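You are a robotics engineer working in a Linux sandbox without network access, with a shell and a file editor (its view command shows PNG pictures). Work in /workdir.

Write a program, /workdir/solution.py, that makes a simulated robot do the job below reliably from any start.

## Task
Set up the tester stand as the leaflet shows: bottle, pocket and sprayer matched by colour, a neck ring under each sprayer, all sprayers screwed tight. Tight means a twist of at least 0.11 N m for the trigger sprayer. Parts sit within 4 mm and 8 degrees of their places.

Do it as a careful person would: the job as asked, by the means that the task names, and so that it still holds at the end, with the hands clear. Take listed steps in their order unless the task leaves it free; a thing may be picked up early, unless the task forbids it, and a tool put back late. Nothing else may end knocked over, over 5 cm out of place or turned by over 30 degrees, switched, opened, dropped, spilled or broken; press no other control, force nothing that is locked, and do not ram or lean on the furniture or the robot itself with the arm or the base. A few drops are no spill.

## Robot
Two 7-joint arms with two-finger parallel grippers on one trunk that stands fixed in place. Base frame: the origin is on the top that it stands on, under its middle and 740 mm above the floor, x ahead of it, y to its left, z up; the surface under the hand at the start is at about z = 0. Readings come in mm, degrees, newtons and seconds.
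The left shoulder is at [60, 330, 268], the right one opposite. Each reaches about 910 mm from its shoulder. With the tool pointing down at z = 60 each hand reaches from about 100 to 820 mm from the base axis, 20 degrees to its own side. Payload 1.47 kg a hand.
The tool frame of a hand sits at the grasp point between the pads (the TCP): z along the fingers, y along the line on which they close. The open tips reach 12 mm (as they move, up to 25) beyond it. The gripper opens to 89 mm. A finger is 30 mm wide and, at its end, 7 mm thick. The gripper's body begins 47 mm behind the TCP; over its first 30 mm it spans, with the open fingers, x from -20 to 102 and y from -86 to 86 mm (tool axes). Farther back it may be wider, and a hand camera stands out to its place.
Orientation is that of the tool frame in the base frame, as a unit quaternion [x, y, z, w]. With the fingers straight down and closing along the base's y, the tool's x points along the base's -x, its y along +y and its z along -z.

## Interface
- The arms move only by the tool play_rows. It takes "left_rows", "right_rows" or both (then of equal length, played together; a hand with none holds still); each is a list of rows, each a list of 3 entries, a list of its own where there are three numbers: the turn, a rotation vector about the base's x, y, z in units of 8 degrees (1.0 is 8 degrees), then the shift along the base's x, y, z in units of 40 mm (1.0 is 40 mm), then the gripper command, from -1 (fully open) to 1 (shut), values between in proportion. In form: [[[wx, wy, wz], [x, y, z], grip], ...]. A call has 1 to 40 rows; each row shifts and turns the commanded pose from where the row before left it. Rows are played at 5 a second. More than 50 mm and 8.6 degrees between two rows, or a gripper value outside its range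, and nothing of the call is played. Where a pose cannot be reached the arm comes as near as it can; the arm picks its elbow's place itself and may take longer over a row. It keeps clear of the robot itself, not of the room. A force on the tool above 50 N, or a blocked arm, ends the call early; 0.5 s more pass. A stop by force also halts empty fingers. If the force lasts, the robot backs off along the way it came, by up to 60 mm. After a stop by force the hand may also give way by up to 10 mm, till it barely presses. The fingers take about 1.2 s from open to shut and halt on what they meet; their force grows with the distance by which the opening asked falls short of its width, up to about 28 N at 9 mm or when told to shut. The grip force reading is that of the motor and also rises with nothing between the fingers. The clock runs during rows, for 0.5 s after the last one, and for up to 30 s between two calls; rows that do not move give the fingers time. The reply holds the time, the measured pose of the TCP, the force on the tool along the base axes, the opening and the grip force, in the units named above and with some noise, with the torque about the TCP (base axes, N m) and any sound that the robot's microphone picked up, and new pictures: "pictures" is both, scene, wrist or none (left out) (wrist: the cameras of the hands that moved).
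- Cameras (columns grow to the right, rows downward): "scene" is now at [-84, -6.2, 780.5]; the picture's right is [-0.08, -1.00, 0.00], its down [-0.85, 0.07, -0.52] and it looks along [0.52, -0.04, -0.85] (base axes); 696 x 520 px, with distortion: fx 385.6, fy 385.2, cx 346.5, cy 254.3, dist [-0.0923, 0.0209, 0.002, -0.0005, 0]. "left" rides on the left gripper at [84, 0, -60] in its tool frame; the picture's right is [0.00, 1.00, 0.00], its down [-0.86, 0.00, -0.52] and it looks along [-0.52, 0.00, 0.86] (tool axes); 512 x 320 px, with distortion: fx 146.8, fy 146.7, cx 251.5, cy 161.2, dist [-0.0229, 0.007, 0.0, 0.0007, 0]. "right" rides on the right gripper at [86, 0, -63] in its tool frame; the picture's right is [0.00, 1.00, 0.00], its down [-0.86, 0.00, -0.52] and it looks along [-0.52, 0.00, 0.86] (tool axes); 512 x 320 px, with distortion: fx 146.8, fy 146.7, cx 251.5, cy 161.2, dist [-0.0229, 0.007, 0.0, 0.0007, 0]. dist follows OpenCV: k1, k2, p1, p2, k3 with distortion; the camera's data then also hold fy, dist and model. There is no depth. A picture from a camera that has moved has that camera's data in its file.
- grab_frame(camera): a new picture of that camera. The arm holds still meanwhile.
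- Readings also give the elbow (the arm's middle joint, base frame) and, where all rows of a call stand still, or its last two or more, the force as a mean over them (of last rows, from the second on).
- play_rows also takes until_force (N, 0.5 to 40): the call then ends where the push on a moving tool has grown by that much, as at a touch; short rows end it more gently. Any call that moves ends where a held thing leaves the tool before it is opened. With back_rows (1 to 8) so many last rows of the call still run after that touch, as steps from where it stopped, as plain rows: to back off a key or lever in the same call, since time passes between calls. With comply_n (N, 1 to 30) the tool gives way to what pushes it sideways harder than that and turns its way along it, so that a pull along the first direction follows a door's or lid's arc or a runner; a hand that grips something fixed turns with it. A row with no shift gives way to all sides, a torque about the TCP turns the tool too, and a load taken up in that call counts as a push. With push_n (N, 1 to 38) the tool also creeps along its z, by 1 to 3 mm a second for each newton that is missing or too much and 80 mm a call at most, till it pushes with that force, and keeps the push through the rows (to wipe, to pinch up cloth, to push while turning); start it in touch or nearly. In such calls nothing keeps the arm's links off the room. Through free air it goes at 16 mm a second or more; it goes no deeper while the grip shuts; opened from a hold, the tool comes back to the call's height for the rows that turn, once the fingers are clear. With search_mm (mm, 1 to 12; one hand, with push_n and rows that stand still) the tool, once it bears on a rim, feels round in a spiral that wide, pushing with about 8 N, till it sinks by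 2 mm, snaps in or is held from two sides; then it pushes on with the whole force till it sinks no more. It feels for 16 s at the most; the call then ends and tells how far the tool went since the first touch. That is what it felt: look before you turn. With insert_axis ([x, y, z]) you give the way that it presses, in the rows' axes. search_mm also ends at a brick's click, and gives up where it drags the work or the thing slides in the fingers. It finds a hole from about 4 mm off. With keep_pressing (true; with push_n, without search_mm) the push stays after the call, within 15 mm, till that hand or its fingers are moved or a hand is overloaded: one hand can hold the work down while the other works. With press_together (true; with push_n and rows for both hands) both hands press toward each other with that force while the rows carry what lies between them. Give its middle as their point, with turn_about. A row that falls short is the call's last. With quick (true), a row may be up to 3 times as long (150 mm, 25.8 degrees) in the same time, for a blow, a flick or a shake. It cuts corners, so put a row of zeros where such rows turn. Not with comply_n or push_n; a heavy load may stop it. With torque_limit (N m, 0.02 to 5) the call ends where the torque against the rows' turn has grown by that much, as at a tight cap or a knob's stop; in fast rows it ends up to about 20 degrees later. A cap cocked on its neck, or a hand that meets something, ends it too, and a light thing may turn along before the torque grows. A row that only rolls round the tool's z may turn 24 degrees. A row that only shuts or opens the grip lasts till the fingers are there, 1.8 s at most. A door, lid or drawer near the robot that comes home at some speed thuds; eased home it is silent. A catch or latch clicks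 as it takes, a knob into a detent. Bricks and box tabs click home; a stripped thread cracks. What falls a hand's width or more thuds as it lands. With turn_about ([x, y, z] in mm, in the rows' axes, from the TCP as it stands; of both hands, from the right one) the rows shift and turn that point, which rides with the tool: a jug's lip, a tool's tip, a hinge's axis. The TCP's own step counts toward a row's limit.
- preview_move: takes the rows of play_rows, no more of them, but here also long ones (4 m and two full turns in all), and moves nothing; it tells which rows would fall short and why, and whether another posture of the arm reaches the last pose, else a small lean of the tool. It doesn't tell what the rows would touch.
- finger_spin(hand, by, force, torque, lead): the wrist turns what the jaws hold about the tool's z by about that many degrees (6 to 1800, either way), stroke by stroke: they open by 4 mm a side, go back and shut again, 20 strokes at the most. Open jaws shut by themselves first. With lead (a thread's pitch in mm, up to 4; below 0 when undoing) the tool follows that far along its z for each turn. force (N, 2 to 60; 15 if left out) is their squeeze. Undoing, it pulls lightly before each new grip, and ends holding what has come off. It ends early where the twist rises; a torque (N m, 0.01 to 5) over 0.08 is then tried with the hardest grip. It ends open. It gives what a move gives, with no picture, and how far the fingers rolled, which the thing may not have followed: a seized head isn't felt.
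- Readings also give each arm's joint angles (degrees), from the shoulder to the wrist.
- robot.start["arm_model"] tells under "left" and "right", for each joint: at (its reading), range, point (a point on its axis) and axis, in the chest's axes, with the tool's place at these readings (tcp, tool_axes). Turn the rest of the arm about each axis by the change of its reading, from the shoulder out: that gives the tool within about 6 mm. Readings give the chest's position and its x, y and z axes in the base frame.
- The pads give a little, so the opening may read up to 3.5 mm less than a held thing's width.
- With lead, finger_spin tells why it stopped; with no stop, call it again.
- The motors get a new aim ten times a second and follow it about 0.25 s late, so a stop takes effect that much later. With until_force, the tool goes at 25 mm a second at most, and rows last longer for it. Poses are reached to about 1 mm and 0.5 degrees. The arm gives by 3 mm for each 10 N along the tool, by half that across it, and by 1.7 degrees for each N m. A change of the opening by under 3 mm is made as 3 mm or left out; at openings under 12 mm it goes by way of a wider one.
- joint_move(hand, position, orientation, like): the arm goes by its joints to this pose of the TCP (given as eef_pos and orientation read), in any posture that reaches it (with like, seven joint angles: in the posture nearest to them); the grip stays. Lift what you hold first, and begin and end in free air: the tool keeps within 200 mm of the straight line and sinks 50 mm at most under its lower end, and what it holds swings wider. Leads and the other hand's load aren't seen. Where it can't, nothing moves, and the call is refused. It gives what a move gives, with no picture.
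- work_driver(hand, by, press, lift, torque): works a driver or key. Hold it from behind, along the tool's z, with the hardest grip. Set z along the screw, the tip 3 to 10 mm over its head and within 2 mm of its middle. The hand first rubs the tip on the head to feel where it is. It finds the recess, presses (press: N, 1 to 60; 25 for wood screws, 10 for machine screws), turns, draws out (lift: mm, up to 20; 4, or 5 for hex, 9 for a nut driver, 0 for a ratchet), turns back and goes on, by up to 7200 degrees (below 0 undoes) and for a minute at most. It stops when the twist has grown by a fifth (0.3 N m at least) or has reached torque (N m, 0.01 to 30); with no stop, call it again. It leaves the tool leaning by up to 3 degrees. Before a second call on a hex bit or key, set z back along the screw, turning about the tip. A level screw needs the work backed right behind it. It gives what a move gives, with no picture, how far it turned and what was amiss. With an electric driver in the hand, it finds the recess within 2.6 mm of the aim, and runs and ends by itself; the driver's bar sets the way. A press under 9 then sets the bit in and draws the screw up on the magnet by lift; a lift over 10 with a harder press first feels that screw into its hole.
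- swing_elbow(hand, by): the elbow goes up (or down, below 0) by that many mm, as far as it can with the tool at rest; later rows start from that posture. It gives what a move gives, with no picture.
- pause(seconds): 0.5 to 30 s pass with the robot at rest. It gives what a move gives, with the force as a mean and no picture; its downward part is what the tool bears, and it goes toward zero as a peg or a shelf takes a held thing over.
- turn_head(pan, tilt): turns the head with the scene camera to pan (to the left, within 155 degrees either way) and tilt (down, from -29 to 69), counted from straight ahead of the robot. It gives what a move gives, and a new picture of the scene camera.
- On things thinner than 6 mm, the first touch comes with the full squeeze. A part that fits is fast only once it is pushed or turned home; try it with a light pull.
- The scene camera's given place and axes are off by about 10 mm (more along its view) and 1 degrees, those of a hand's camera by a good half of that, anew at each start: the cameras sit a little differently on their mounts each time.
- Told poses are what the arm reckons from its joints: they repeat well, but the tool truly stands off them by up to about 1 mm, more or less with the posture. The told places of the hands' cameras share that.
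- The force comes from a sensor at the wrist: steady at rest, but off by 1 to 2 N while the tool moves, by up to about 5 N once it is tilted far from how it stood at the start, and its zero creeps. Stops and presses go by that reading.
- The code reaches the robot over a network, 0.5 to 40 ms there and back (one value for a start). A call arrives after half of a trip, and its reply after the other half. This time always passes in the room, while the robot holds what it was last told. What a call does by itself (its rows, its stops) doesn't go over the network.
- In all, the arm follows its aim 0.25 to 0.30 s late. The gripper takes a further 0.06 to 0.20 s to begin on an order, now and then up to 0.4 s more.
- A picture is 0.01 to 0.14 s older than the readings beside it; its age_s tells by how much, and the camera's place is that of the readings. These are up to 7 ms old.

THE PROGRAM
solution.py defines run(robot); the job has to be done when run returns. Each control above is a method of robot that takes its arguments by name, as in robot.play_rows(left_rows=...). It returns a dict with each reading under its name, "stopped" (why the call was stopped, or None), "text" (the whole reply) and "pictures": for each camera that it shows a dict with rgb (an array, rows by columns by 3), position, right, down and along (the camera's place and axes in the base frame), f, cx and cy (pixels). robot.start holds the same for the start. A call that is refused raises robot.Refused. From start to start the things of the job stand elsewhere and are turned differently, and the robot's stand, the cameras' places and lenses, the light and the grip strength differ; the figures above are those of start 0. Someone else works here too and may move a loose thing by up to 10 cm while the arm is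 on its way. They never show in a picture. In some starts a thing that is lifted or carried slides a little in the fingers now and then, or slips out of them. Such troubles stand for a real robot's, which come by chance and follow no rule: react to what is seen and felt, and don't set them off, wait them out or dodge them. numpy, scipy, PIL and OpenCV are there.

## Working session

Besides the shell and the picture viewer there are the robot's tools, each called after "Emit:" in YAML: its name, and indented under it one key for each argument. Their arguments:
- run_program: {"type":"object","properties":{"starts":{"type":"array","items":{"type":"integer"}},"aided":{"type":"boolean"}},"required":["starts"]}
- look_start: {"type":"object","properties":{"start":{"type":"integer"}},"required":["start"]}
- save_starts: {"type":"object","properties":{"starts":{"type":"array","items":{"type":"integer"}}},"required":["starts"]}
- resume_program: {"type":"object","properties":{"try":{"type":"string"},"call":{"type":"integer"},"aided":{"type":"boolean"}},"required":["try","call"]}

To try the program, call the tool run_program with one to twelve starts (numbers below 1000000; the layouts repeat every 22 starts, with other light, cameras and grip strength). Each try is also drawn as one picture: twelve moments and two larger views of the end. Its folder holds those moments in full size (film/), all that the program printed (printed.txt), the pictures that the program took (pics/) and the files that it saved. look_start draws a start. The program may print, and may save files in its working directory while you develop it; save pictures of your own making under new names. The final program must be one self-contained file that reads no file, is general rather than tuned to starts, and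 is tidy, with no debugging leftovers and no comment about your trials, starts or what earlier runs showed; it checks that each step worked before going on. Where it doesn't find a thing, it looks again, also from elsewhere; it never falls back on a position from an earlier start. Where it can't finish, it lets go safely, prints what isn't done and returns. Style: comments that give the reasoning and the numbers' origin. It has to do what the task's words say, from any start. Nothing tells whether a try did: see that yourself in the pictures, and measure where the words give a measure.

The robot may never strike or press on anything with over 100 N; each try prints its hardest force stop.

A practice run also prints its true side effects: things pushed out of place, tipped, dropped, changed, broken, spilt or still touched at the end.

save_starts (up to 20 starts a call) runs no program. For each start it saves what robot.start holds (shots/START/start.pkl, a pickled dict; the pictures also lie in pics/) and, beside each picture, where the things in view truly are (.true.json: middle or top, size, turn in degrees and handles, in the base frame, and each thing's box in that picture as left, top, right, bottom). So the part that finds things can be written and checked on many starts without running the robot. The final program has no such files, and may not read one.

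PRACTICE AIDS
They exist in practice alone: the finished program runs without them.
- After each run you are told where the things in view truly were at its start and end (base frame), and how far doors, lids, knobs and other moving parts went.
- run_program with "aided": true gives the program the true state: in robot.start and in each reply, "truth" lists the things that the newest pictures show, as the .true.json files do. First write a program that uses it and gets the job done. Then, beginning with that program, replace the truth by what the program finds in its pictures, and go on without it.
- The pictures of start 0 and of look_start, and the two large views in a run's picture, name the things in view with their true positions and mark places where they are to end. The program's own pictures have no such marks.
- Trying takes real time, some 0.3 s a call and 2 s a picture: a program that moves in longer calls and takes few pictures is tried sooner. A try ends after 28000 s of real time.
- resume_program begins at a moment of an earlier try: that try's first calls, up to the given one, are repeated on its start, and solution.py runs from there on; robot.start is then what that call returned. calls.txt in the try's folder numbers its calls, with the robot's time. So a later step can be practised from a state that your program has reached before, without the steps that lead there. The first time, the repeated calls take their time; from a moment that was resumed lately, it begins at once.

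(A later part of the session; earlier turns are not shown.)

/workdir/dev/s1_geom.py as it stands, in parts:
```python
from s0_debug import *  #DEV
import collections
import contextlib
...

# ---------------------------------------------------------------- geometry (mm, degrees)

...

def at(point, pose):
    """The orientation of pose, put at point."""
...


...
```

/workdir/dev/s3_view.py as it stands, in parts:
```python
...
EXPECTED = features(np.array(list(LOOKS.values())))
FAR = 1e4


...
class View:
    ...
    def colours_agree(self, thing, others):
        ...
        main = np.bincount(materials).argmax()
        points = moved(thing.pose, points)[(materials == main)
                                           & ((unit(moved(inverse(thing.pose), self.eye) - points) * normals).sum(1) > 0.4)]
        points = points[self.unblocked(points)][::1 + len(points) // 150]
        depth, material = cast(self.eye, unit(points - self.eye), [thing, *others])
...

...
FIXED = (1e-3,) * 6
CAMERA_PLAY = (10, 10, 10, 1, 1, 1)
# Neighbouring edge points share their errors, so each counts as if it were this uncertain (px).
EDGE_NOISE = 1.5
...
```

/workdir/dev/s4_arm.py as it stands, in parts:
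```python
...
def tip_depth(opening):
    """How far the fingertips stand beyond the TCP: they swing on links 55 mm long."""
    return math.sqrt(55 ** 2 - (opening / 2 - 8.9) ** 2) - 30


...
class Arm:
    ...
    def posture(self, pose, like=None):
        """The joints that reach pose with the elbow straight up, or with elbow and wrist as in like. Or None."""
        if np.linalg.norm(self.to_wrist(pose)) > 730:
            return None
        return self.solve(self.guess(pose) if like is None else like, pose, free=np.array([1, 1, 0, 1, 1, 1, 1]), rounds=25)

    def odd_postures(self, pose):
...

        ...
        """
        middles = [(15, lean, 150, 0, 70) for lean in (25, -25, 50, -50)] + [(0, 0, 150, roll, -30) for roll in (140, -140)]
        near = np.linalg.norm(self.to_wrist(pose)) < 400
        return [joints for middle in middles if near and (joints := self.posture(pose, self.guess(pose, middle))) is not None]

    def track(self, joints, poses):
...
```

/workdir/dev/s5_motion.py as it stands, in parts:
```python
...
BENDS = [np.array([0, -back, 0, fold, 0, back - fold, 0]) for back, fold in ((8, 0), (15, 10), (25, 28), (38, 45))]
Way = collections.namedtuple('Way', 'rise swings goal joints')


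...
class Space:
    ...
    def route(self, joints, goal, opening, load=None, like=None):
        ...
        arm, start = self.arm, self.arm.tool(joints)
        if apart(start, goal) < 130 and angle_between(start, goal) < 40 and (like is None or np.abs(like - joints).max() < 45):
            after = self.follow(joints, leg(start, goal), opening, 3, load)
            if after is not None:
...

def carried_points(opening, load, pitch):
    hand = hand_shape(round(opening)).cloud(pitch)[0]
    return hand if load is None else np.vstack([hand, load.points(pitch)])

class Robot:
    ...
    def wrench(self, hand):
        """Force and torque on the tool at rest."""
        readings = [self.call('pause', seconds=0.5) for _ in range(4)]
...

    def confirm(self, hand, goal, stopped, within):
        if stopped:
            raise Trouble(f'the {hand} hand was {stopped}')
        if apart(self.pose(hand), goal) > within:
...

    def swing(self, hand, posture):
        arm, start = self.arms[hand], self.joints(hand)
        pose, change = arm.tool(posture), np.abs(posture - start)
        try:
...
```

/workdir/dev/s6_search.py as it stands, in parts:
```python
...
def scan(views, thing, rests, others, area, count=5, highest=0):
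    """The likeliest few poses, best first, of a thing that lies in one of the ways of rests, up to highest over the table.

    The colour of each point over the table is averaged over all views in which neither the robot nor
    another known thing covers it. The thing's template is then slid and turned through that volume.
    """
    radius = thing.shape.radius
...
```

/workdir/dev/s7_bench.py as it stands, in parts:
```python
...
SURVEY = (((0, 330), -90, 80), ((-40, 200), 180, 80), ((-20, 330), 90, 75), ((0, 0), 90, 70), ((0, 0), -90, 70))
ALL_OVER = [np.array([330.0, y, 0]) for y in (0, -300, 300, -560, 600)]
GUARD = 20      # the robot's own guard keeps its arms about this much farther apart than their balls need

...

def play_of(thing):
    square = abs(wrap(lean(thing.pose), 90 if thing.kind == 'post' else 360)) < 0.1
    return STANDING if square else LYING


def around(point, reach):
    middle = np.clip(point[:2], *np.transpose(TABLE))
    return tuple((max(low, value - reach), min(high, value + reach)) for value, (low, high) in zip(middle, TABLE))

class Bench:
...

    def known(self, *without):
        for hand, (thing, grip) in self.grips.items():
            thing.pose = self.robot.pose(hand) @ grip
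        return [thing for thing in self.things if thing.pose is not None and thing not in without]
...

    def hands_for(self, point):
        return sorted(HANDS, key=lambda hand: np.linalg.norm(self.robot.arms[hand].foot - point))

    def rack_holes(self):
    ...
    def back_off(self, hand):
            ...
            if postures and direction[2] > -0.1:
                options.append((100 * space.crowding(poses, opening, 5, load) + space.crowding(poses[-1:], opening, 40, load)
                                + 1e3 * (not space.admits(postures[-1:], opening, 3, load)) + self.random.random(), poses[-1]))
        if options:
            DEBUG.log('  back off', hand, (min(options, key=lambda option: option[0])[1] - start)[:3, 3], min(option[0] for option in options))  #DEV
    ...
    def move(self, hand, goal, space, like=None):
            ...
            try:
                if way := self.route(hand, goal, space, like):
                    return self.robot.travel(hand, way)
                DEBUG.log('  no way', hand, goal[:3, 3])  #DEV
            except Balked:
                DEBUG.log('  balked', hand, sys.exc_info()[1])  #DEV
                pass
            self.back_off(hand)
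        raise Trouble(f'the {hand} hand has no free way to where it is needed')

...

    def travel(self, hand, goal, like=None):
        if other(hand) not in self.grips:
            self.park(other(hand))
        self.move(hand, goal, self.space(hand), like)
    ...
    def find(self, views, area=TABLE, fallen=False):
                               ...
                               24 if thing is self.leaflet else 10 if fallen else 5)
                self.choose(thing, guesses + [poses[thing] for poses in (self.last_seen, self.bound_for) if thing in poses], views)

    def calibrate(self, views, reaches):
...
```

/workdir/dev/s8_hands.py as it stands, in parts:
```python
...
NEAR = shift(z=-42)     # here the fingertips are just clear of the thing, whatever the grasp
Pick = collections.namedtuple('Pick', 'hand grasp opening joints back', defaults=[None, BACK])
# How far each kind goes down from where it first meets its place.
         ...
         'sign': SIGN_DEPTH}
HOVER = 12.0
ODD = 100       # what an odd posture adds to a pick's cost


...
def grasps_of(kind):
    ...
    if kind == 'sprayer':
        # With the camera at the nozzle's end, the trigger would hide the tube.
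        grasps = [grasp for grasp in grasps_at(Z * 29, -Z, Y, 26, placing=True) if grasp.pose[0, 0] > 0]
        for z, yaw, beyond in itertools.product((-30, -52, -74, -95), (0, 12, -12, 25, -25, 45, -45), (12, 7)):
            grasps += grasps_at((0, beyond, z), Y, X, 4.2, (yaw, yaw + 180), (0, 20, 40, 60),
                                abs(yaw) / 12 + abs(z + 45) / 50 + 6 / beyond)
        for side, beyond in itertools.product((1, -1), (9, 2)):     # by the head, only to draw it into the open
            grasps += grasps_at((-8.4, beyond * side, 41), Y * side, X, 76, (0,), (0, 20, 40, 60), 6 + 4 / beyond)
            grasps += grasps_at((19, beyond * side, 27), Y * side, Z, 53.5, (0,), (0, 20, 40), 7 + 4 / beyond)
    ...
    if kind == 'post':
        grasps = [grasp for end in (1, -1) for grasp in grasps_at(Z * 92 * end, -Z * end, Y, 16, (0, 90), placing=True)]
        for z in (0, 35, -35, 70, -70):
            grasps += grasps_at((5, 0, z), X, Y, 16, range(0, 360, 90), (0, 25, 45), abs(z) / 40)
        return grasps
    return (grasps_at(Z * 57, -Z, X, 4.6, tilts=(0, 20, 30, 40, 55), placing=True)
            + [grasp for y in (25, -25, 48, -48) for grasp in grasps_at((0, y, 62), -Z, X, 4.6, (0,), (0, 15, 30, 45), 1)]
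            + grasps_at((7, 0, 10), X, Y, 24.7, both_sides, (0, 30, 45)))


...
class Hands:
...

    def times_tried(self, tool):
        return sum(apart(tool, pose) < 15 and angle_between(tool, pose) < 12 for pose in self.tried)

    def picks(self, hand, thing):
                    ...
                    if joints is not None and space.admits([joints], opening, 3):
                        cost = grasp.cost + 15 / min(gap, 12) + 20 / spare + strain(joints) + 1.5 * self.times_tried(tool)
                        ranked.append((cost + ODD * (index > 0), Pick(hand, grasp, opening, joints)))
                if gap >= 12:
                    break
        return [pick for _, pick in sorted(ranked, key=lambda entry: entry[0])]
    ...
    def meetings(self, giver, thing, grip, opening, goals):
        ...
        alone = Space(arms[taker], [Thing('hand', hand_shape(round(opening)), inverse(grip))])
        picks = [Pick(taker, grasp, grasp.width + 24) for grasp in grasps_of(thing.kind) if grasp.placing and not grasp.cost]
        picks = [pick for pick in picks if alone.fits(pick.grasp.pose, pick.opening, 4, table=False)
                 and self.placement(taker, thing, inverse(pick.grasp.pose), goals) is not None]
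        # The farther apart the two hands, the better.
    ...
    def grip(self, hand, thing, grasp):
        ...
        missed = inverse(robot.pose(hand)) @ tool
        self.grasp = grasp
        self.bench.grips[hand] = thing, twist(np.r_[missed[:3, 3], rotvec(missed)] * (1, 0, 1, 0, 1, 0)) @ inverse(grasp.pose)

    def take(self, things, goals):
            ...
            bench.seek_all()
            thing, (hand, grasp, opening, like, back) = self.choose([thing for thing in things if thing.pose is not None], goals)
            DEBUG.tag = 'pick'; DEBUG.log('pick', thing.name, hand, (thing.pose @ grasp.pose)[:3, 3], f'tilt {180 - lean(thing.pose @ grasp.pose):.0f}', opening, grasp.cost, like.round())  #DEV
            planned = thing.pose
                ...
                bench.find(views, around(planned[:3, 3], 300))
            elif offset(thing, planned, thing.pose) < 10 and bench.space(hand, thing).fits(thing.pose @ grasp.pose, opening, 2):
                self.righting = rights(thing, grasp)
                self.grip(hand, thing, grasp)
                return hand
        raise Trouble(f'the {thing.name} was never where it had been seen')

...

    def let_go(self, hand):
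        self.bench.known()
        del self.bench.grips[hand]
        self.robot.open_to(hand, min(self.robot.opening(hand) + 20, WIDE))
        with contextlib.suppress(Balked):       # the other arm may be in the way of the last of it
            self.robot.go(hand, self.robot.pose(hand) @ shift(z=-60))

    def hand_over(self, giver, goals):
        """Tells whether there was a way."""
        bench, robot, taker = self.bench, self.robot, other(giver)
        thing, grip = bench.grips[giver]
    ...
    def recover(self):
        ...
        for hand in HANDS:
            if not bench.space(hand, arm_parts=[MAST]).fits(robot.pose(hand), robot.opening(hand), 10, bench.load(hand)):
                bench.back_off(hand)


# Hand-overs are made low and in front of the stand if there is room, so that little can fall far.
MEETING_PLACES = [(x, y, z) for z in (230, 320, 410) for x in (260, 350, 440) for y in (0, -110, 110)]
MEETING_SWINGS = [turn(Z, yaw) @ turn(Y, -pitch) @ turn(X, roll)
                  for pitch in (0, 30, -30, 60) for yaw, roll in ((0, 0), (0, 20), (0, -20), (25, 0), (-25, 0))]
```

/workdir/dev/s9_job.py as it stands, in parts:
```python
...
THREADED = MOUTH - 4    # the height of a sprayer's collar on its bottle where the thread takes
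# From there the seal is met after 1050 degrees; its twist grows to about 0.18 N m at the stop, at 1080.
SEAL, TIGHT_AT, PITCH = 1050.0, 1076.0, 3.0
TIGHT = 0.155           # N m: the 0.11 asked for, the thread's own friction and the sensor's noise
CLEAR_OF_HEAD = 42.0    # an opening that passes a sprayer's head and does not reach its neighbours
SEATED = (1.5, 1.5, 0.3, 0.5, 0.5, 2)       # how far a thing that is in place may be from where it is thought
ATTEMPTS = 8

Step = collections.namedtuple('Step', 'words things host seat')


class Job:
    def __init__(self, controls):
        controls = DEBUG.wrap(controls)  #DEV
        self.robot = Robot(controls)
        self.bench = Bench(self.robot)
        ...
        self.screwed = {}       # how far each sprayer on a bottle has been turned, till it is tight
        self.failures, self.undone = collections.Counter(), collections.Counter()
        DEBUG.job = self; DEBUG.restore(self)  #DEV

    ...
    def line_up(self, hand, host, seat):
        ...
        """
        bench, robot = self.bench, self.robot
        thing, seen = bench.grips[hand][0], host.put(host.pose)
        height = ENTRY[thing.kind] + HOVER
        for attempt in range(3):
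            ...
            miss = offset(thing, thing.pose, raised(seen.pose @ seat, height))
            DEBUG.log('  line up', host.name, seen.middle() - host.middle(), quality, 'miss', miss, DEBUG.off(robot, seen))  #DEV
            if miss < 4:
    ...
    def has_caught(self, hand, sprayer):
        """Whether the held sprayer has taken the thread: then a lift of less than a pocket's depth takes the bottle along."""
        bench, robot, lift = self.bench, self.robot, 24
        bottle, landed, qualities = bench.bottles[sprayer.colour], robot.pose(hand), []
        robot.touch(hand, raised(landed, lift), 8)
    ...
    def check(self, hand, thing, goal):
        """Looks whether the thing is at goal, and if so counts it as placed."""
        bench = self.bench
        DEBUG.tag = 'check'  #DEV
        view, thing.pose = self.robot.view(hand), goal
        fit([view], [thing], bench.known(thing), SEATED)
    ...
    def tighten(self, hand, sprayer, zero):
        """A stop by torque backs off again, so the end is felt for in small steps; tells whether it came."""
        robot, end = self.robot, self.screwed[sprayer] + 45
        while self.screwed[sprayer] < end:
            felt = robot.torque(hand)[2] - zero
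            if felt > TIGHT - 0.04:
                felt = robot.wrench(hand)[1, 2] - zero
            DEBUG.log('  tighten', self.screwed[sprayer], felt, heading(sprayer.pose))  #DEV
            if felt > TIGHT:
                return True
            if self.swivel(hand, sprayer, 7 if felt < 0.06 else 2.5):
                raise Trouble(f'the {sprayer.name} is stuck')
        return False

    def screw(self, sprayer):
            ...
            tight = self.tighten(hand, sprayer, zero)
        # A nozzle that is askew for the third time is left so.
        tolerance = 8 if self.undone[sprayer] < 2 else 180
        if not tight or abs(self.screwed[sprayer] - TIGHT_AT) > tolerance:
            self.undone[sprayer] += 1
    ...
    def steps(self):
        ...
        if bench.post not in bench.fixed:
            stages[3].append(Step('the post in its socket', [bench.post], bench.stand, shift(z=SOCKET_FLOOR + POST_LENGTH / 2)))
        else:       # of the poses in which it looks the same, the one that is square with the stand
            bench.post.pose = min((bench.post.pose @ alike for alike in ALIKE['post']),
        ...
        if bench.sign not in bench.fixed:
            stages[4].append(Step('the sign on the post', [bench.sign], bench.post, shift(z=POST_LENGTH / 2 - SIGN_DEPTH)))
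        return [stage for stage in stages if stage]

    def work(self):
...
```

```bash
cd /workdir/dev; for s in 33 22; do echo == $s; grep -E 'engaged|tighten|placed .* sprayer' ../runs/036_start$s/log.txt | sed -e 's/  */ /g' | cut -c1-150; done
```

```text
== 33
[ 47 869s] engaged [ 240. -157.1 163.6] -3.26 -0.01
[ 47 1021s] tighten 1050.14 0.04 26.60
[ 47 1024s] tighten 1057.27 0.06 19.47
[ 47 1027s] tighten 1059.59 0.09 17.15
[ 47 1031s] tighten 1062.15 0.11 14.59
[ 47 1045s] tighten 1064.45 0.12 12.29
[ 47 1058s] tighten 1067.10 0.13 9.64
[ 47 1071s] tighten 1069.40 0.16 7.34
[ 48 1075s] placed white sprayer [ 0.75 -1.39 0.03] [0.19 0.09 0.47] 0.59 off [-1.4 0.4 -0.3] t 793.60
[ 57 1399s] engaged [241.3 -41.7 163.5] -4.59 0.00
[ 57 1513s] tighten 1049.39 0.03 26.01
[ 57 1516s] tighten 1056.63 0.05 18.78
[ 57 1518s] tighten 1063.68 0.10 11.73
[ 57 1526s] tighten 1066.33 0.12 9.08
[ 57 1533s] tighten 1068.62 0.14 6.78
[ 57 1542s] tighten 1070.92 0.15 4.49
[ 57 1550s] tighten 1073.21 0.17 2.19
[ 58 1554s] placed red sprayer [-0.47 -1.39 0.01] [ 0.18 0. -0.92] 0.72 off [-1.4 -0.4 -0.5] t 1135.50
[ 68 1900s] engaged [ 357.2 -157.8 193.5] -4.35 0.00
[ 68 2021s] tighten 1050.25 0.03 25.39
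[ 68 2023s] tighten 1057.13 0.05 18.51
[ 68 2025s] tighten 1064.07 0.08 11.58
[ 68 2034s] tighten 1066.60 0.10 9.04
[ 68 2043s] tighten 1068.78 0.13 6.86
[ 68 2052s] tighten 1071.31 0.14 4.34
[ 68 2061s] tighten 1073.71 0.16 1.93
[ 69 2065s] placed green sprayer [-0.76 -0.65 -0.01] [ 0.09 -0.14 0.47] 0.79 off [-1.9 0.3 -0.5] t 1501.40
[ 72 2178s] engaged [357.3 -41.1 193.5] -4.05 0.00
[ 72 2307s] tighten 1050.03 0.03 25.92
[ 72 2309s] tighten 1056.93 0.04 19.02
[ 72 2311s] tighten 1063.75 0.08 12.20
[ 72 2313s] tighten 1066.29 0.10 9.66
[ 72 2315s] tighten 1068.70 0.11 7.25
[ 72 2323s] tighten 1071.34 0.12 4.61
[ 72 2332s] tighten 1073.64 0.15 2.31
[ 72 2341s] tighten 1076.16 0.17 -0.21
[ 73 2344s] placed blue sprayer [-0.27 -0.18 0.03] [0.05 0.03 0.52] 0.82 off [-1.4 0.8 -0.4] t 1709.30
== 22
[ 46 713s] engaged [ 342. -109.1 163.5] -4.29 -0.03
[ 46 827s] tighten 1049.90 0.02 25.81
[ 46 830s] tighten 1056.80 0.03 18.91
[ 46 832s] tighten 1063.62 0.07 12.09
[ 46 834s] tighten 1066.04 0.09 9.67
[ 46 842s] tighten 1068.56 0.11 7.15
[ 46 851s] tighten 1071.20 0.13 4.51
[ 46 859s] tighten 1073.61 0.15 2.10
[ 46 867s] tighten 1075.90 0.17 -0.19
[ 47 872s] placed white sprayer [ 0.05 -0.16 0.03] [ 0.04 0.04 -0.38] 0.69 off [-0.2 -1.2 -0.5] t 687.00
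[ 51 995s] engaged [341.1 6.3 163.5] -4.75 -0.03
[ 51 1124s] tighten 1050.09 0.03 25.16
[ 51 1126s] tighten 1056.97 0.03 18.28
[ 51 1128s] tighten 1063.80 0.08 11.45
[ 51 1130s] tighten 1066.33 0.11 8.92
[ 51 1139s] tighten 1068.74 0.12 6.51
[ 51 1147s] tighten 1071.15 0.14 4.10
[ 51 1156s] tighten 1073.78 0.16 1.46
[ 52 1161s] placed red sprayer [0.33 0.45 0.03] [-0. 0.12 0.16] 0.81 off [-0.8 -1.5 -0.5] t 905.80
[ 56 1314s] engaged [ 458.2 -108.6 193.5] -4.00 0.00
[ 56 1432s] tighten 1050.40 0.02 25.61
[ 56 1434s] tighten 1057.41 0.05 18.60
[ 56 1436s] tighten 1064.00 0.09 12.00
[ 56 1444s] tighten 1066.41 0.11 9.60
[ 56 1453s] tighten 1069.17 0.12 6.84
[ 56 1461s] tighten 1071.58 0.15 4.43
[ 56 1469s] tighten 1074.10 0.16 1.90
[ 57 1473s] placed green sprayer [-1.07 -0.69 -0.02] [ 0.09 -0.33 0.02] 0.80 off [-1.3 -0.6 -0.5] t 1150.30
[ 61 1609s] engaged [458.2 7.2 193.5] -4.24 -0.01
[ 61 1726s] tighten 1049.71 0.02 26.04
[ 61 1728s] tighten 1056.59 0.05 19.17
[ 61 1730s] tighten 1063.54 0.10 12.21
[ 61 1739s] tighten 1065.95 0.11 9.81
[ 61 1747s] tighten 1068.24 0.14 7.51
[ 61 1756s] tighten 1070.88 0.16 4.88
[ 62 1760s] placed blue sprayer [-0.82 -0.24 -0.01] [ 0.05 -0.31 -0.11] 0.78 off [-0.9 -0.7 -0.4] t 1378.10
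```

```bash
cd /workdir; python - <<'E'
import glob,re,numpy as np
rows=[]
for f in sorted(glob.glob('/workdir/runs/0[2-3]*/log.txt')):
    cur=[]
    for l in open(f):
        m=re.search(r'tighten\s+([\d.]+) (-?[\d.]+) (-?[\d.]+)',l)
        if m: cur.append(tuple(map(float,m.groups())))
        elif cur and 'placed' in l: rows.append((f.split('/')[-2],cur)); cur=[]
        elif 'stroke' in l: cur=[]
print(len(rows))
e=np.array([c[-1] for _,c in rows]); print(np.percentile(e,[0,5,25,50,75,95,100],axis=0).round(3))
a=np.array([p for _,c in rows for p in c])
for lo in range(1048,1086,3):
    s=a[(a[:,0]>=lo)&(a[:,0]<lo+3)]
    if len(s): print(lo,len(s),s[:,1].mean().round(3),s[:,1].std().round(3),s[:,1].max())
E
```

```text
102
[[ 1.069400e+03  1.600000e-01 -1.390000e+01]
 [ 1.071244e+03  1.600000e-01 -2.724000e+00]
 [ 1.073780e+03  1.600000e-01 -3.680000e-01]
 [ 1.075945e+03  1.700000e-01  1.600000e-01]
 [ 1.076347e+03  1.700000e-01  2.242000e+00]
 [ 1.078597e+03  1.800000e-01  4.772000e+00]
 [ 1.090290e+03  1.900000e-01  7.340000e+00]]
1048 102 0.017 0.011 0.04
1054 57 0.036 0.012 0.06
1057 48 0.035 0.015 0.09
1060 2 0.1 0.01 0.11
1063 103 0.083 0.016 0.12
1066 163 0.11 0.015 0.15
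1069 128 0.131 0.017 0.16
1072 92 0.151 0.013 0.18
1075 59 0.166 0.014 0.19
1078 12 0.167 0.023 0.19
1081 2 0.15 0.03 0.18
1084 1 0.13 0.0 0.13
```

```bash
cd /workdir/dev; mkdir -p old/v7; cp s*.py old/v7/; python - <<'E'
import glob,re
for f in sorted(glob.glob('s[0-9]_*.py')):
    for i,l in enumerate(open(f),1):
        l=l.rstrip('\n')
        if len(l)>120 and not l.endswith('#DEV'): print(f,i,len(l))
E
cat ed.py; python -m pyflakes --version; python -m pycodestyle --version; python --version
python - <<'E'
import pickle,numpy as np,cv2,json,glob
tiles=[]
for s in range(22):
    d=pickle.load(open(f'/workdir/shots/{s}/start.pkl','rb')); p=d['pictures']['scene']
    tiles.append(cv2.resize(p['rgb'][130:330,130:530],(320,160)))
tiles+= [tiles[0]*0]*2
cv2.imwrite('/workdir/v/stands.png',np.vstack([np.hstack(tiles[i:i+4]) for i in range(0,24,4)])[...,::-1])
E
```

```text
s3_view.py 136 124
s4_arm.py 125 124
s4_arm.py 133 124
s4_arm.py 135 126
s5_motion.py 73 127
s6_search.py 56 123
s7_bench.py 117 125
s7_bench.py 118 127
s7_bench.py 188 131
s8_hands.py 62 122
s8_hands.py 131 122
s8_hands.py 189 125
s8_hands.py 269 126
s8_hands.py 278 129
s8_hands.py 288 128
s8_hands.py 406 121
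s9_job.py 62 126
s9_job.py 186 121
s9_job.py 269 128
s9_job.py 274 123
def sub(f,*pairs):
    s=open(f).read()
    for a,b in pairs:
        assert s.count(a)==1,(f,a,s.count(a))
        s=s.replace(a,b)
    open(f,'w').write(s)
def between(f,a,b,new):
    s=open(f).read(); i=s.index(a); j=s.index(b,i) if b else len(s)
    open(f,'w').write(s[:i]+new+s[j:])
Python 3.13.15
python3.13: No module named pyflakes
python3.13: No module named pycodestyle
```

View /workdir/v/stands.png

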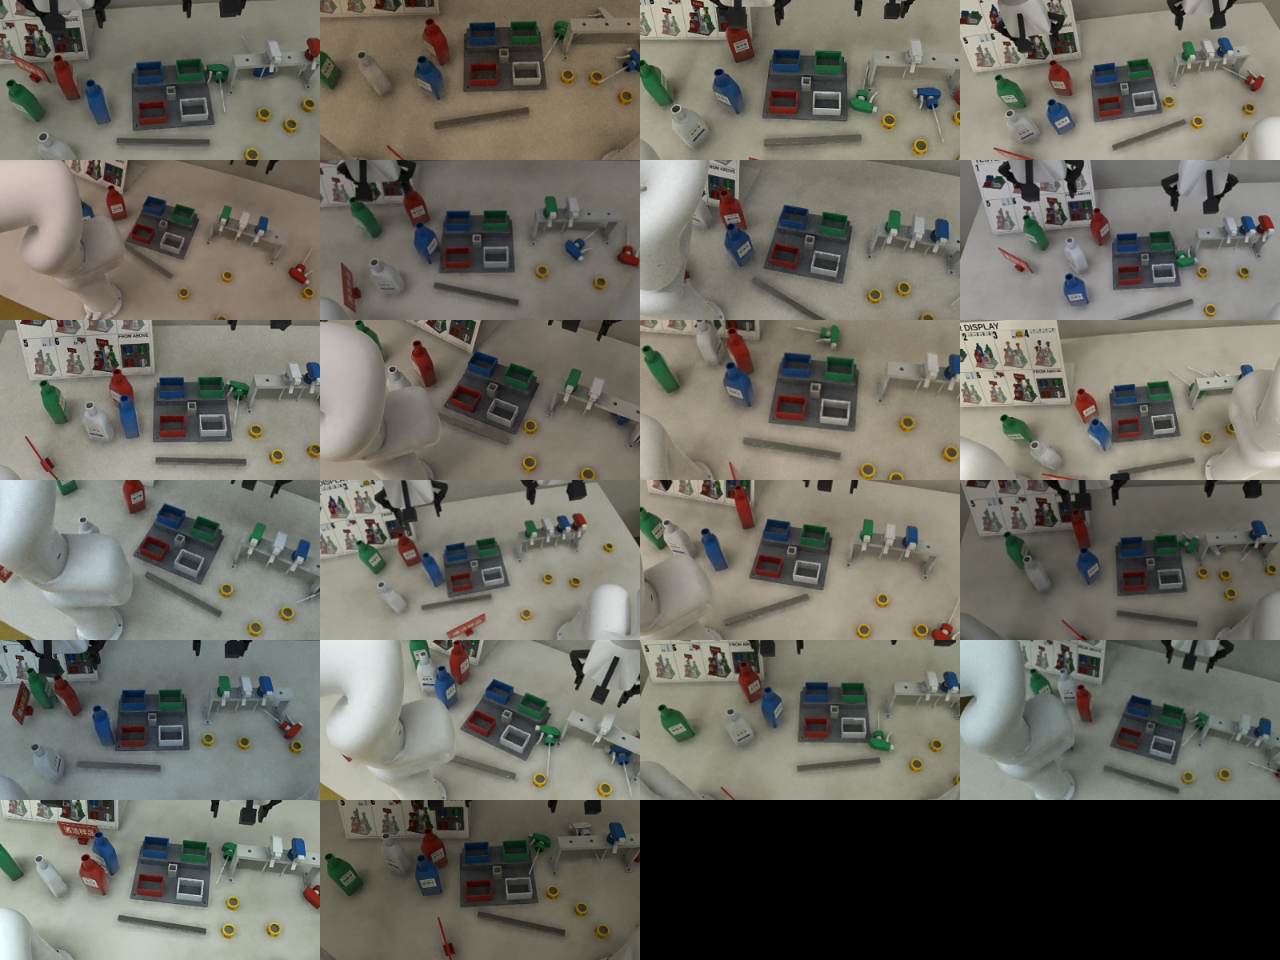

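```bash
cd /workdir/dev; python - <<'E'
from ed import *
sub('s1_geom.py',
("from s0_debug import *  #DEV\nimport collections",
'''"""Sets up the tester stand in the leaflet's order: bottles, neck rings, sprayers, post, sign.

There is no depth, so each thing is known by a model of its shape. It is found by sliding that model
through the colours of several pictures, and measured by fitting its outline to their edges. The same
models keep the arms clear of everything. A thing is looked at again just before it is gripped, as it
may have been moved, and in the fingers over its place, as it may have slid. The last of each way is
made by touch. What lies so that it cannot be placed in one grasp is handed to the other hand.

Lengths are in mm, angles in degrees, forces in N and torques in N m. A pose is a 4 x 4 matrix.
"""
from s0_debug import *  #DEV
import collections'''),
("geometry (mm, degrees)","geometry"),
('''def leg''' if 0 else '''def at(point, pose):''','''def at(point, pose):'''),
)
sub('s3_view.py',
('''        points = moved(thing.pose, points)[(materials == main)
                                           & ((unit(moved(inverse(thing.pose), self.eye) - points) * normals).sum(1) > 0.4)]
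''','''        facing = (unit(moved(inverse(thing.pose), self.eye) - points) * normals).sum(1) > 0.4
        points = moved(thing.pose, points)[(materials == main) & facing]
'''),
("CAMERA_PLAY = (10, 10, 10, 1, 1, 1)\n","CAMERA_PLAY = (10, 10, 10, 1, 1, 1)     # what a camera's told pose may be off by\n"),
("FAR = 1e4\n","FAR = 1e4       # the depth of a pixel that shows none of the things asked for\n"),
)
sub('s4_arm.py',
('''        return self.solve(self.guess(pose) if like is None else like, pose, free=np.array([1, 1, 0, 1, 1, 1, 1]), rounds=25)
''','''        start = self.guess(pose) if like is None else like
        return self.solve(start, pose, free=np.array([1, 1, 0, 1, 1, 1, 1]), rounds=25)
'''),
("        if np.linalg.norm(self.to_wrist(pose)) > 730:\n","        if np.linalg.norm(self.to_wrist(pose)) > 730:       # beyond the straight arm\n"),
('''        middles = [(15, lean, 150, 0, 70) for lean in (25, -25, 50, -50)] + [(0, 0, 150, roll, -30) for roll in (140, -140)]
        near = np.linalg.norm(self.to_wrist(pose)) < 400
        return [joints for middle in middles if near and (joints := self.posture(pose, self.guess(pose, middle))) is not None]
''','''        if np.linalg.norm(self.to_wrist(pose)) > 400:
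            return []
        middles = ([(15, aside, 150, 0, 70) for aside in (25, -25, 50, -50)]
                   + [(0, 0, 150, roll, -30) for roll in (140, -140)])
        postures = (self.posture(pose, self.guess(pose, middle)) for middle in middles)
        return [joints for joints in postures if joints is not None]
'''),
('''"""How far the fingertips stand beyond the TCP: they swing on links 55 mm long."""''',
 '''"""How far the fingertips stand beyond the TCP. They swing on links, from 12 mm when open up to 25."""'''),
)
sub('s5_motion.py',
('''        if apart(start, goal) < 130 and angle_between(start, goal) < 40 and (like is None or np.abs(like - joints).max() < 45):
''','''        same_posture = like is None or np.abs(like - joints).max() < 45
        if apart(start, goal) < 130 and angle_between(start, goal) < 40 and same_posture:
'''),
("Way = collections.namedtuple('Way', 'rise swings goal joints')\n",
 "# A planned move: a shift upward by rows, postures for joint_move, the last pose and the joints there.\nWay = collections.namedtuple('Way', 'rise swings goal joints')\n"),
('''def carried_points(opening, load, pitch):
''','''def carried_points(opening, load, pitch):
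    """Points on the hand and its load, in the tool frame."""
'''),
('''        """Force and torque on the tool at rest."""''','''        """Force and torque on the tool at rest. The torque is told as one noisy reading, so four are averaged."""'''),
('''    def confirm(self, hand, goal, stopped, within):
''','''    def confirm(self, hand, goal, stopped, within):
        """Checks that a move through free air was not stopped and has ended at goal."""
'''),
('''    def swing(self, hand, posture):
''','''    def swing(self, hand, posture):
        """Goes by the joints, which is quick and leaves the arm in a known posture."""
'''),
)
sub('s6_search.py',
('''    """The likeliest few poses, best first, of a thing that lies in one of the ways of rests, up to highest over the table.

    The colour of each point over the table is averaged over all views in which neither the robot nor
    another known thing covers it. The thing's template is then slid and turned through that volume.
''','''    """The likeliest few poses, best first, of a thing that lies in one of the ways of rests.

    The colour of each point over the table is averaged over all views in which neither the robot nor
    another known thing covers it. The thing's template is then slid and turned through that volume,
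    on the table or up to highest over it.
'''),
)
sub('s7_bench.py',
('''                options.append((100 * space.crowding(poses, opening, 5, load) + space.crowding(poses[-1:], opening, 40, load)
                                + 1e3 * (not space.admits(postures[-1:], opening, 3, load)) + self.random.random(), poses[-1]))
''','''                # Grazing something on the way weighs most, then a tight spot at its end.
                cost = 100 * space.crowding(poses, opening, 5, load) + space.crowding(poses[-1:], opening, 40, load)
                cost += 1e3 * (not space.admits(postures[-1:], opening, 3, load)) + self.random.random()
                options.append((cost, poses[-1]))
'''),
('''            try:
                if way := self.route(hand, goal, space, like):
                    return self.robot.travel(hand, way)
                DEBUG.log('  no way', hand, goal[:3, 3])  #DEV
            except Balked:
                DEBUG.log('  balked', hand, sys.exc_info()[1])  #DEV
                pass
''','''            with contextlib.suppress(Balked):
                if way := self.route(hand, goal, space, like):
                    self.robot.travel(hand, way)
                    return
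            DEBUG.log('  balked' if way else '  no way', hand, goal[:3, 3])  #DEV
'''),
('''                self.choose(thing, guesses + [poses[thing] for poses in (self.last_seen, self.bound_for) if thing in poses], views)
''','''                guesses += [poses[thing] for poses in (self.last_seen, self.bound_for) if thing in poses]
                self.choose(thing, guesses, views)
'''),
("ALL_OVER = [np.array([330.0, y, 0]) for y in (0, -300, 300, -560, 600)]\n",
 "ALL_OVER = [np.array([330.0, y, 0]) for y in (0, -300, 300, -560, 600)]     # views of these spots cover the table\n"),
('''def play_of(thing):
''','''def play_of(thing):
    """What stands square on the table can only shift and turn on it; what lies may also rock a little."""
'''),
('''def around(point, reach):
''','''def around(point, reach):
    """The part of the table within reach of point."""
'''),
('''    def known(self, *without):
''','''    def known(self, *without):
        """The things that have a pose, the held ones brought up to date."""
'''),
('''    def hands_for(self, point):
''','''    def hands_for(self, point):
        """Both hands, the nearer one first."""
'''),
('''    def travel(self, hand, goal, like=None):
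''','''    def travel(self, hand, goal, like=None):
        """The robot does not keep its two hands apart, so an idle one is parked first."""
'''),
)
sub('s8_hands.py',
('''        for side, beyond in itertools.product((1, -1), (9, 2)):     # by the head, only to draw it into the open
''','''        for side, beyond in itertools.product((1, -1), (9, 2)):     # by the head, only to draw it into the open
'''),
('''        grasps = [grasp for end in (1, -1) for grasp in grasps_at(Z * 92 * end, -Z * end, Y, 16, (0, 90), placing=True)]
''' if 0 else '''        for z in (0, 35, -35, 70, -70):
''','''        for z in (0, 35, -35, 70, -70):     # across, as it lies; near its middle it does not swing
'''),
('''    return (grasps_at(Z * 57, -Z, X, 4.6, tilts=(0, 20, 30, 40, 55), placing=True)
            + [grasp for y in (25, -25, 48, -48) for grasp in grasps_at((0, y, 62), -Z, X, 4.6, (0,), (0, 15, 30, 45), 1)]
            + grasps_at((7, 0, 10), X, Y, 24.7, both_sides, (0, 30, 45)))
''','''    # The sign: by its board, off the middle only to move it, and by its socket if it has fallen over.
    grasps = grasps_at(Z * 57, -Z, X, 4.6, tilts=(0, 20, 30, 40, 55), placing=True)
    for y in (25, -25, 48, -48):
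        grasps += grasps_at((0, y, 62), -Z, X, 4.6, tilts=(0, 15, 30, 45), cost=1)
    return grasps + grasps_at((7, 0, 10), X, Y, 24.7, both_sides, (0, 30, 45))
'''),
('''                        cost = grasp.cost + 15 / min(gap, 12) + 20 / spare + strain(joints) + 1.5 * self.times_tried(tool)
                        ranked.append((cost + ODD * (index > 0), Pick(hand, grasp, opening, joints)))
''','''                        cost = grasp.cost + 15 / min(gap, 12) + 20 / spare + strain(joints)
                        cost += 1.5 * self.times_tried(tool) + ODD * (index > 0)
                        ranked.append((cost, Pick(hand, grasp, opening, joints)))
'''),
('''        picks = [Pick(taker, grasp, grasp.width + 24) for grasp in grasps_of(thing.kind) if grasp.placing and not grasp.cost]
''','''        picks = [Pick(taker, grasp, grasp.width + 24) for grasp in grasps_of(thing.kind)
                 if grasp.placing and not grasp.cost]
'''),
('''        self.grasp = grasp
        self.bench.grips[hand] = thing, twist(np.r_[missed[:3, 3], rotvec(missed)] * (1, 0, 1, 0, 1, 0)) @ inverse(grasp.pose)
''','''        remaining = twist(np.r_[missed[:3, 3], rotvec(missed)] * (1, 0, 1, 0, 1, 0))
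        self.grasp, self.bench.grips[hand] = grasp, (thing, remaining @ inverse(grasp.pose))
'''),
('''            thing, (hand, grasp, opening, like, back) = self.choose([thing for thing in things if thing.pose is not None], goals)
''','''            located = [thing for thing in things if thing.pose is not None]
            if not located:
                continue
            thing, (hand, grasp, opening, like, back) = self.choose(located, goals)
'''),
('''            elif offset(thing, planned, thing.pose) < 10 and bench.space(hand, thing).fits(thing.pose @ grasp.pose, opening, 2):
''','''            elif (offset(thing, planned, thing.pose) < 10
                  and bench.space(hand, thing).fits(thing.pose @ grasp.pose, opening, 2)):
'''),
('''raise Trouble(f'the {thing.name} was never where it had been seen')''','''raise Trouble(f'the {things[0].name} was never where it had been seen')'''),
('''            if not bench.space(hand, arm_parts=[MAST]).fits(robot.pose(hand), robot.opening(hand), 10, bench.load(hand)):
''','''            space = bench.space(hand, arm_parts=[MAST])
            if not space.fits(robot.pose(hand), robot.opening(hand), 10, bench.load(hand)):
'''),
('''

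# Hand-overs are made low and in front of the stand if there is room, so that little can fall far.
MEETING_PLACES = [(x, y, z) for z in (230, 320, 410) for x in (260, 350, 440) for y in (0, -110, 110)]
MEETING_SWINGS = [turn(Z, yaw) @ turn(Y, -pitch) @ turn(X, roll)
                  for pitch in (0, 30, -30, 60) for yaw, roll in ((0, 0), (0, 20), (0, -20), (25, 0), (-25, 0))]
''',''),
('''HOVER = 12.0
ODD = 100       # what an odd posture adds to a pick's cost
''','''HOVER = 12.0    # a held thing is measured this far over its place: more than it is likely to have slid
ODD = 100       # what an odd posture adds to a pick's cost: more than any usual pick costs
# Hand-overs are made low and in front of the stand if there is room, so that little can fall far.
MEETING_PLACES = [(x, y, z) for z in (230, 320, 410) for x in (260, 350, 440) for y in (0, -110, 110)]
MEETING_SWINGS = [turn(Z, yaw) @ turn(Y, -pitch) @ turn(X, roll)
                  for pitch in (0, 30, -30, 60) for yaw, roll in ((0, 0), (0, 20), (0, -20), (25, 0), (-25, 0))]
'''),
("Pick = collections.namedtuple(","# A grasp by one hand: its opening and posture, and from where (in the tool frame) it looks and goes in.\nPick = collections.namedtuple("),
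('''        # With the camera at the nozzle's end, the trigger would hide the tube.
        grasps = [grasp for grasp in grasps_at(Z * 29, -Z, Y, 26, placing=True) if grasp.pose[0, 0] > 0]
''','''        # By the head from above. With the camera at the nozzle's end, the trigger would hide the tube.
        grasps = [grasp for grasp in grasps_at(Z * 29, -Z, Y, 26, placing=True) if grasp.pose[0, 0] > 0]
        # A lying one is taken by its tube, which leaves the head free for the other hand.
'''),
('''    def let_go(self, hand):
''','''    def let_go(self, hand):
        """Opens by 10 mm a side and draws back along the fingers."""
'''),
('''        """Tells whether there was a way."""''','''        """The other hand measures the held thing and takes it over. Tells whether there was a way."""'''),
('''    def times_tried(self, tool):
''','''    def times_tried(self, tool):
        """What has failed is not simply repeated: tool poses near one that was tried count as the same."""
'''),
)
sub('s9_job.py',
('''        """Whether the held sprayer has taken the thread: then a lift of less than a pocket's depth takes the bottle along."""
        bench, robot, lift = self.bench, self.robot, 24
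''','''        """Whether the held sprayer has taken the thread: then a lift takes the bottle along."""
        bench, robot, lift = self.bench, self.robot, 24     # less than a pocket's depth
'''),
('''        """A stop by torque backs off again, so the end is felt for in small steps; tells whether it came."""
        robot, end = self.robot, self.screwed[sprayer] + 45
        while self.screwed[sprayer] < end:
            felt = robot.torque(hand)[2] - zero
            if felt > TIGHT - 0.04:
                felt = robot.wrench(hand)[1, 2] - zero
            DEBUG.log('  tighten', self.screwed[sprayer], felt, heading(sprayer.pose))  #DEV
            if felt > TIGHT:
                return True
''','''        """A stop by torque backs off again, so the end is felt for in small steps; tells whether it came.

        Once it is tight, it is still turned on to bring the nozzle to the front, but not against the stop.
        """
        robot, end = self.robot, self.screwed[sprayer] + 45
        while self.screwed[sprayer] < end:
            felt = robot.torque(hand)[2] - zero
            if felt > TIGHT - 0.04:
                felt = robot.wrench(hand)[1, 2] - zero
            DEBUG.log('  tighten', self.screwed[sprayer], felt, heading(sprayer.pose))  #DEV
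            if felt > (TIGHT if self.screwed[sprayer] > TIGHT_AT - 3 else AT_STOP):
                return True
'''),
("CLEAR_OF_HEAD = 42.0 ","AT_STOP = 0.18\nCLEAR_OF_HEAD = 42.0 "),
('''        # A nozzle that is askew for the third time is left so.
        tolerance = 8 if self.undone[sprayer] < 2 else 180
''','''        # Of the 8 degrees allowed, one is kept for the measuring. A nozzle that is askew a third time is left so.
        tolerance = 7 if self.undone[sprayer] < 2 else 180
'''),
('''            stages[3].append(Step('the post in its socket', [bench.post], bench.stand, shift(z=SOCKET_FLOOR + POST_LENGTH / 2)))
''','''            seat = shift(z=SOCKET_FLOOR + POST_LENGTH / 2)
            stages[3].append(Step('the post in its socket', [bench.post], bench.stand, seat))
'''),
('''            stages[4].append(Step('the sign on the post', [bench.sign], bench.post, shift(z=POST_LENGTH / 2 - SIGN_DEPTH)))
''','''            seat = shift(z=POST_LENGTH / 2 - SIGN_DEPTH)
            stages[4].append(Step('the sign on the post', [bench.sign], bench.post, seat))
'''),
("ATTEMPTS = 8\n","ATTEMPTS = 8            # failures of one step after which the job is given up\n"),
("Step = collections.namedtuple(","# One of things is to go onto host, at the pose seat in the host's frame.\nStep = collections.namedtuple("),
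('''class Job:
''','''class Job:
    """Puts the things in their places and screws the sprayers on."""

'''),
('''    def work(self):
''','''    def work(self):
        """Does step after step. After trouble the state is taken anew from what is felt and seen."""
'''),
('''        self.failures, self.undone = collections.Counter(), collections.Counter()
''','''        self.failures = collections.Counter()       # of each step
        self.undone = collections.Counter()         # how often each sprayer was unscrewed again
'''),
)
sub('s9_job.py',
('''# From there the seal is met after 1050 degrees; its twist grows to about 0.18 N m at the stop, at 1080.
SEAL, TIGHT_AT, PITCH = 1050.0, 1076.0, 3.0
TIGHT = 0.155           # N m: the 0.11 asked for, the thread's own friction and the sensor's noise
AT_STOP = 0.18
''','''# From there the thread has three turns to its stop. The seal is met 30 degrees before, and the twist then
# grows by about 0.006 N m a degree; 4 degrees short of the stop it is well over what is asked for.
SEAL, TIGHT_AT, PITCH = 1050.0, 1076.0, 3.0
TIGHT = 0.155           # the 0.11 N m asked for, the thread's own friction (0.03) and the sensor's noise
AT_STOP = 0.18          # the twist with the seal fully pressed
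'''))
import glob
for f in sorted(glob.glob('s[0-9]_*.py')):
    for i,l in enumerate(open(f),1):
        l=l.rstrip('\n')
        if len(l)>120 and not l.endswith('#DEV'): print(f,i,l)
E
head -c 600 s0_debug.py | head -2; python build.py final; head -30 ../solution.py
```

```text
s9_job.py 192         robot.play(hand, leg(robot.pose(hand), clear) + [clear @ turn(Z, -20 * k * sense) for k in range(1, 10)], rest=0)
import pickle as _pickle, time as _time, sys  #DEV
class DEBUG:  #DEV
2131 lines
"""Sets up the tester stand in the leaflet's order: bottles, neck rings, sprayers, post, sign.

There is no depth, so each thing is known by a model of its shape. It is found by sliding that model
through the colours of several pictures, and measured by fitting its outline to their edges. The same
models keep the arms clear of everything. A thing is looked at again just before it is gripped, as it
may have been moved, and in the fingers over its place, as it may have slid. The last of each way is
made by touch. What lies so that it cannot be placed in one grasp is handed to the other hand.

Lengths are in mm, angles in degrees, forces in N and torques in N m. A pose is a 4 x 4 matrix.
"""
import collections
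import contextlib
import functools
import itertools
import math

import cv2
import numpy as np
from scipy.spatial import cKDTree
from scipy.spatial.distance import cdist
from scipy.spatial.transform import Rotation

X, Y, Z = np.eye(3)
HANDS = ('left', 'right')
COLOURS = ('white', 'red', 'green', 'blue')     # the leaflet's order: front row first


class Trouble(Exception):
    """A step did not work; the message says what was seen or felt."""
```

```bash
cd /workdir/dev; python - <<'E'
from ed import *
sub('s9_job.py',
('''        robot.play(hand, leg(robot.pose(hand), clear) + [clear @ turn(Z, -20 * k * sense) for k in range(1, 10)], rest=0)
''','''        roll = [clear @ turn(Z, -20 * k * sense) for k in range(1, 10)]     # a row that only rolls may turn 24 degrees
        robot.play(hand, leg(robot.pose(hand), clear) + roll, rest=0)
'''))
E
python build.py final; awk 'length>120' ../solution.py; grep -n -i -E 'debug|#DEV|sys\.|pickle|open\(' ../solution.py; python - <<'E'
import ast,builtins
src=open('/workdir/solution.py').read(); t=ast.parse(src)
names={n.id for n in ast.walk(t) if isinstance(n,ast.Name) and isinstance(n.ctx,ast.Load)}|{n.attr for n in ast.walk(t) if isinstance(n,ast.Attribute) and isinstance(n.ctx,ast.Load)}
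defs={n.name for n in ast.walk(t) if isinstance(n,(ast.FunctionDef,ast.ClassDef))}|{n.id for n in ast.walk(t) if isinstance(n,ast.Name) and isinstance(n.ctx,ast.Store)}|{n.attr for n in ast.walk(t) if isinstance(n,ast.Attribute) and isinstance(n.ctx,ast.Store)}
print('unused',defs-names)
args={a.arg for n in ast.walk(t) if isinstance(n,ast.arguments) for a in n.args+n.kwonlyargs+[x for x in (n.vararg,n.kwarg) if x]}
print('undefined',{n.id for n in ast.walk(t) if isinstance(n,ast.Name) and isinstance(n.ctx,ast.Load)}-defs-args-set(dir(builtins)))
for f in ast.walk(t):
    if isinstance(f,ast.FunctionDef):
        used={n.id for n in ast.walk(f) if isinstance(n,ast.Name) and isinstance(n.ctx,ast.Load)}
        un=({a.arg for a in f.args.args}|{n.id for n in ast.walk(f) if isinstance(n,ast.Name) and isinstance(n.ctx,ast.Store)})-used-{'_','self'}
        if un: print(f.name,un)
E
```

```text
2132 lines
unused {'_', 'run', '__init__'}
undefined {'collections', 'refusal', 'Rotation', 'cdist', 'cKDTree', 'math', 'cv2', 'trouble', 'functools', 'np', 'contextlib', 'itertools'}
line_up {'robot'}
```

```bash
cd /workdir/dev; python - <<'E'
from ed import *
sub('s9_job.py',
('''        bench, robot = self.bench, self.robot
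        thing, seen = bench.grips[hand][0], host.put(host.pose)
''','''        bench = self.bench
        thing, seen = bench.grips[hand][0], host.put(host.pose)
'''),("DEBUG.off(robot, seen))  #DEV","DEBUG.off(self.robot, seen))  #DEV"))
E
python build.py final
```

```text
2132 lines
```

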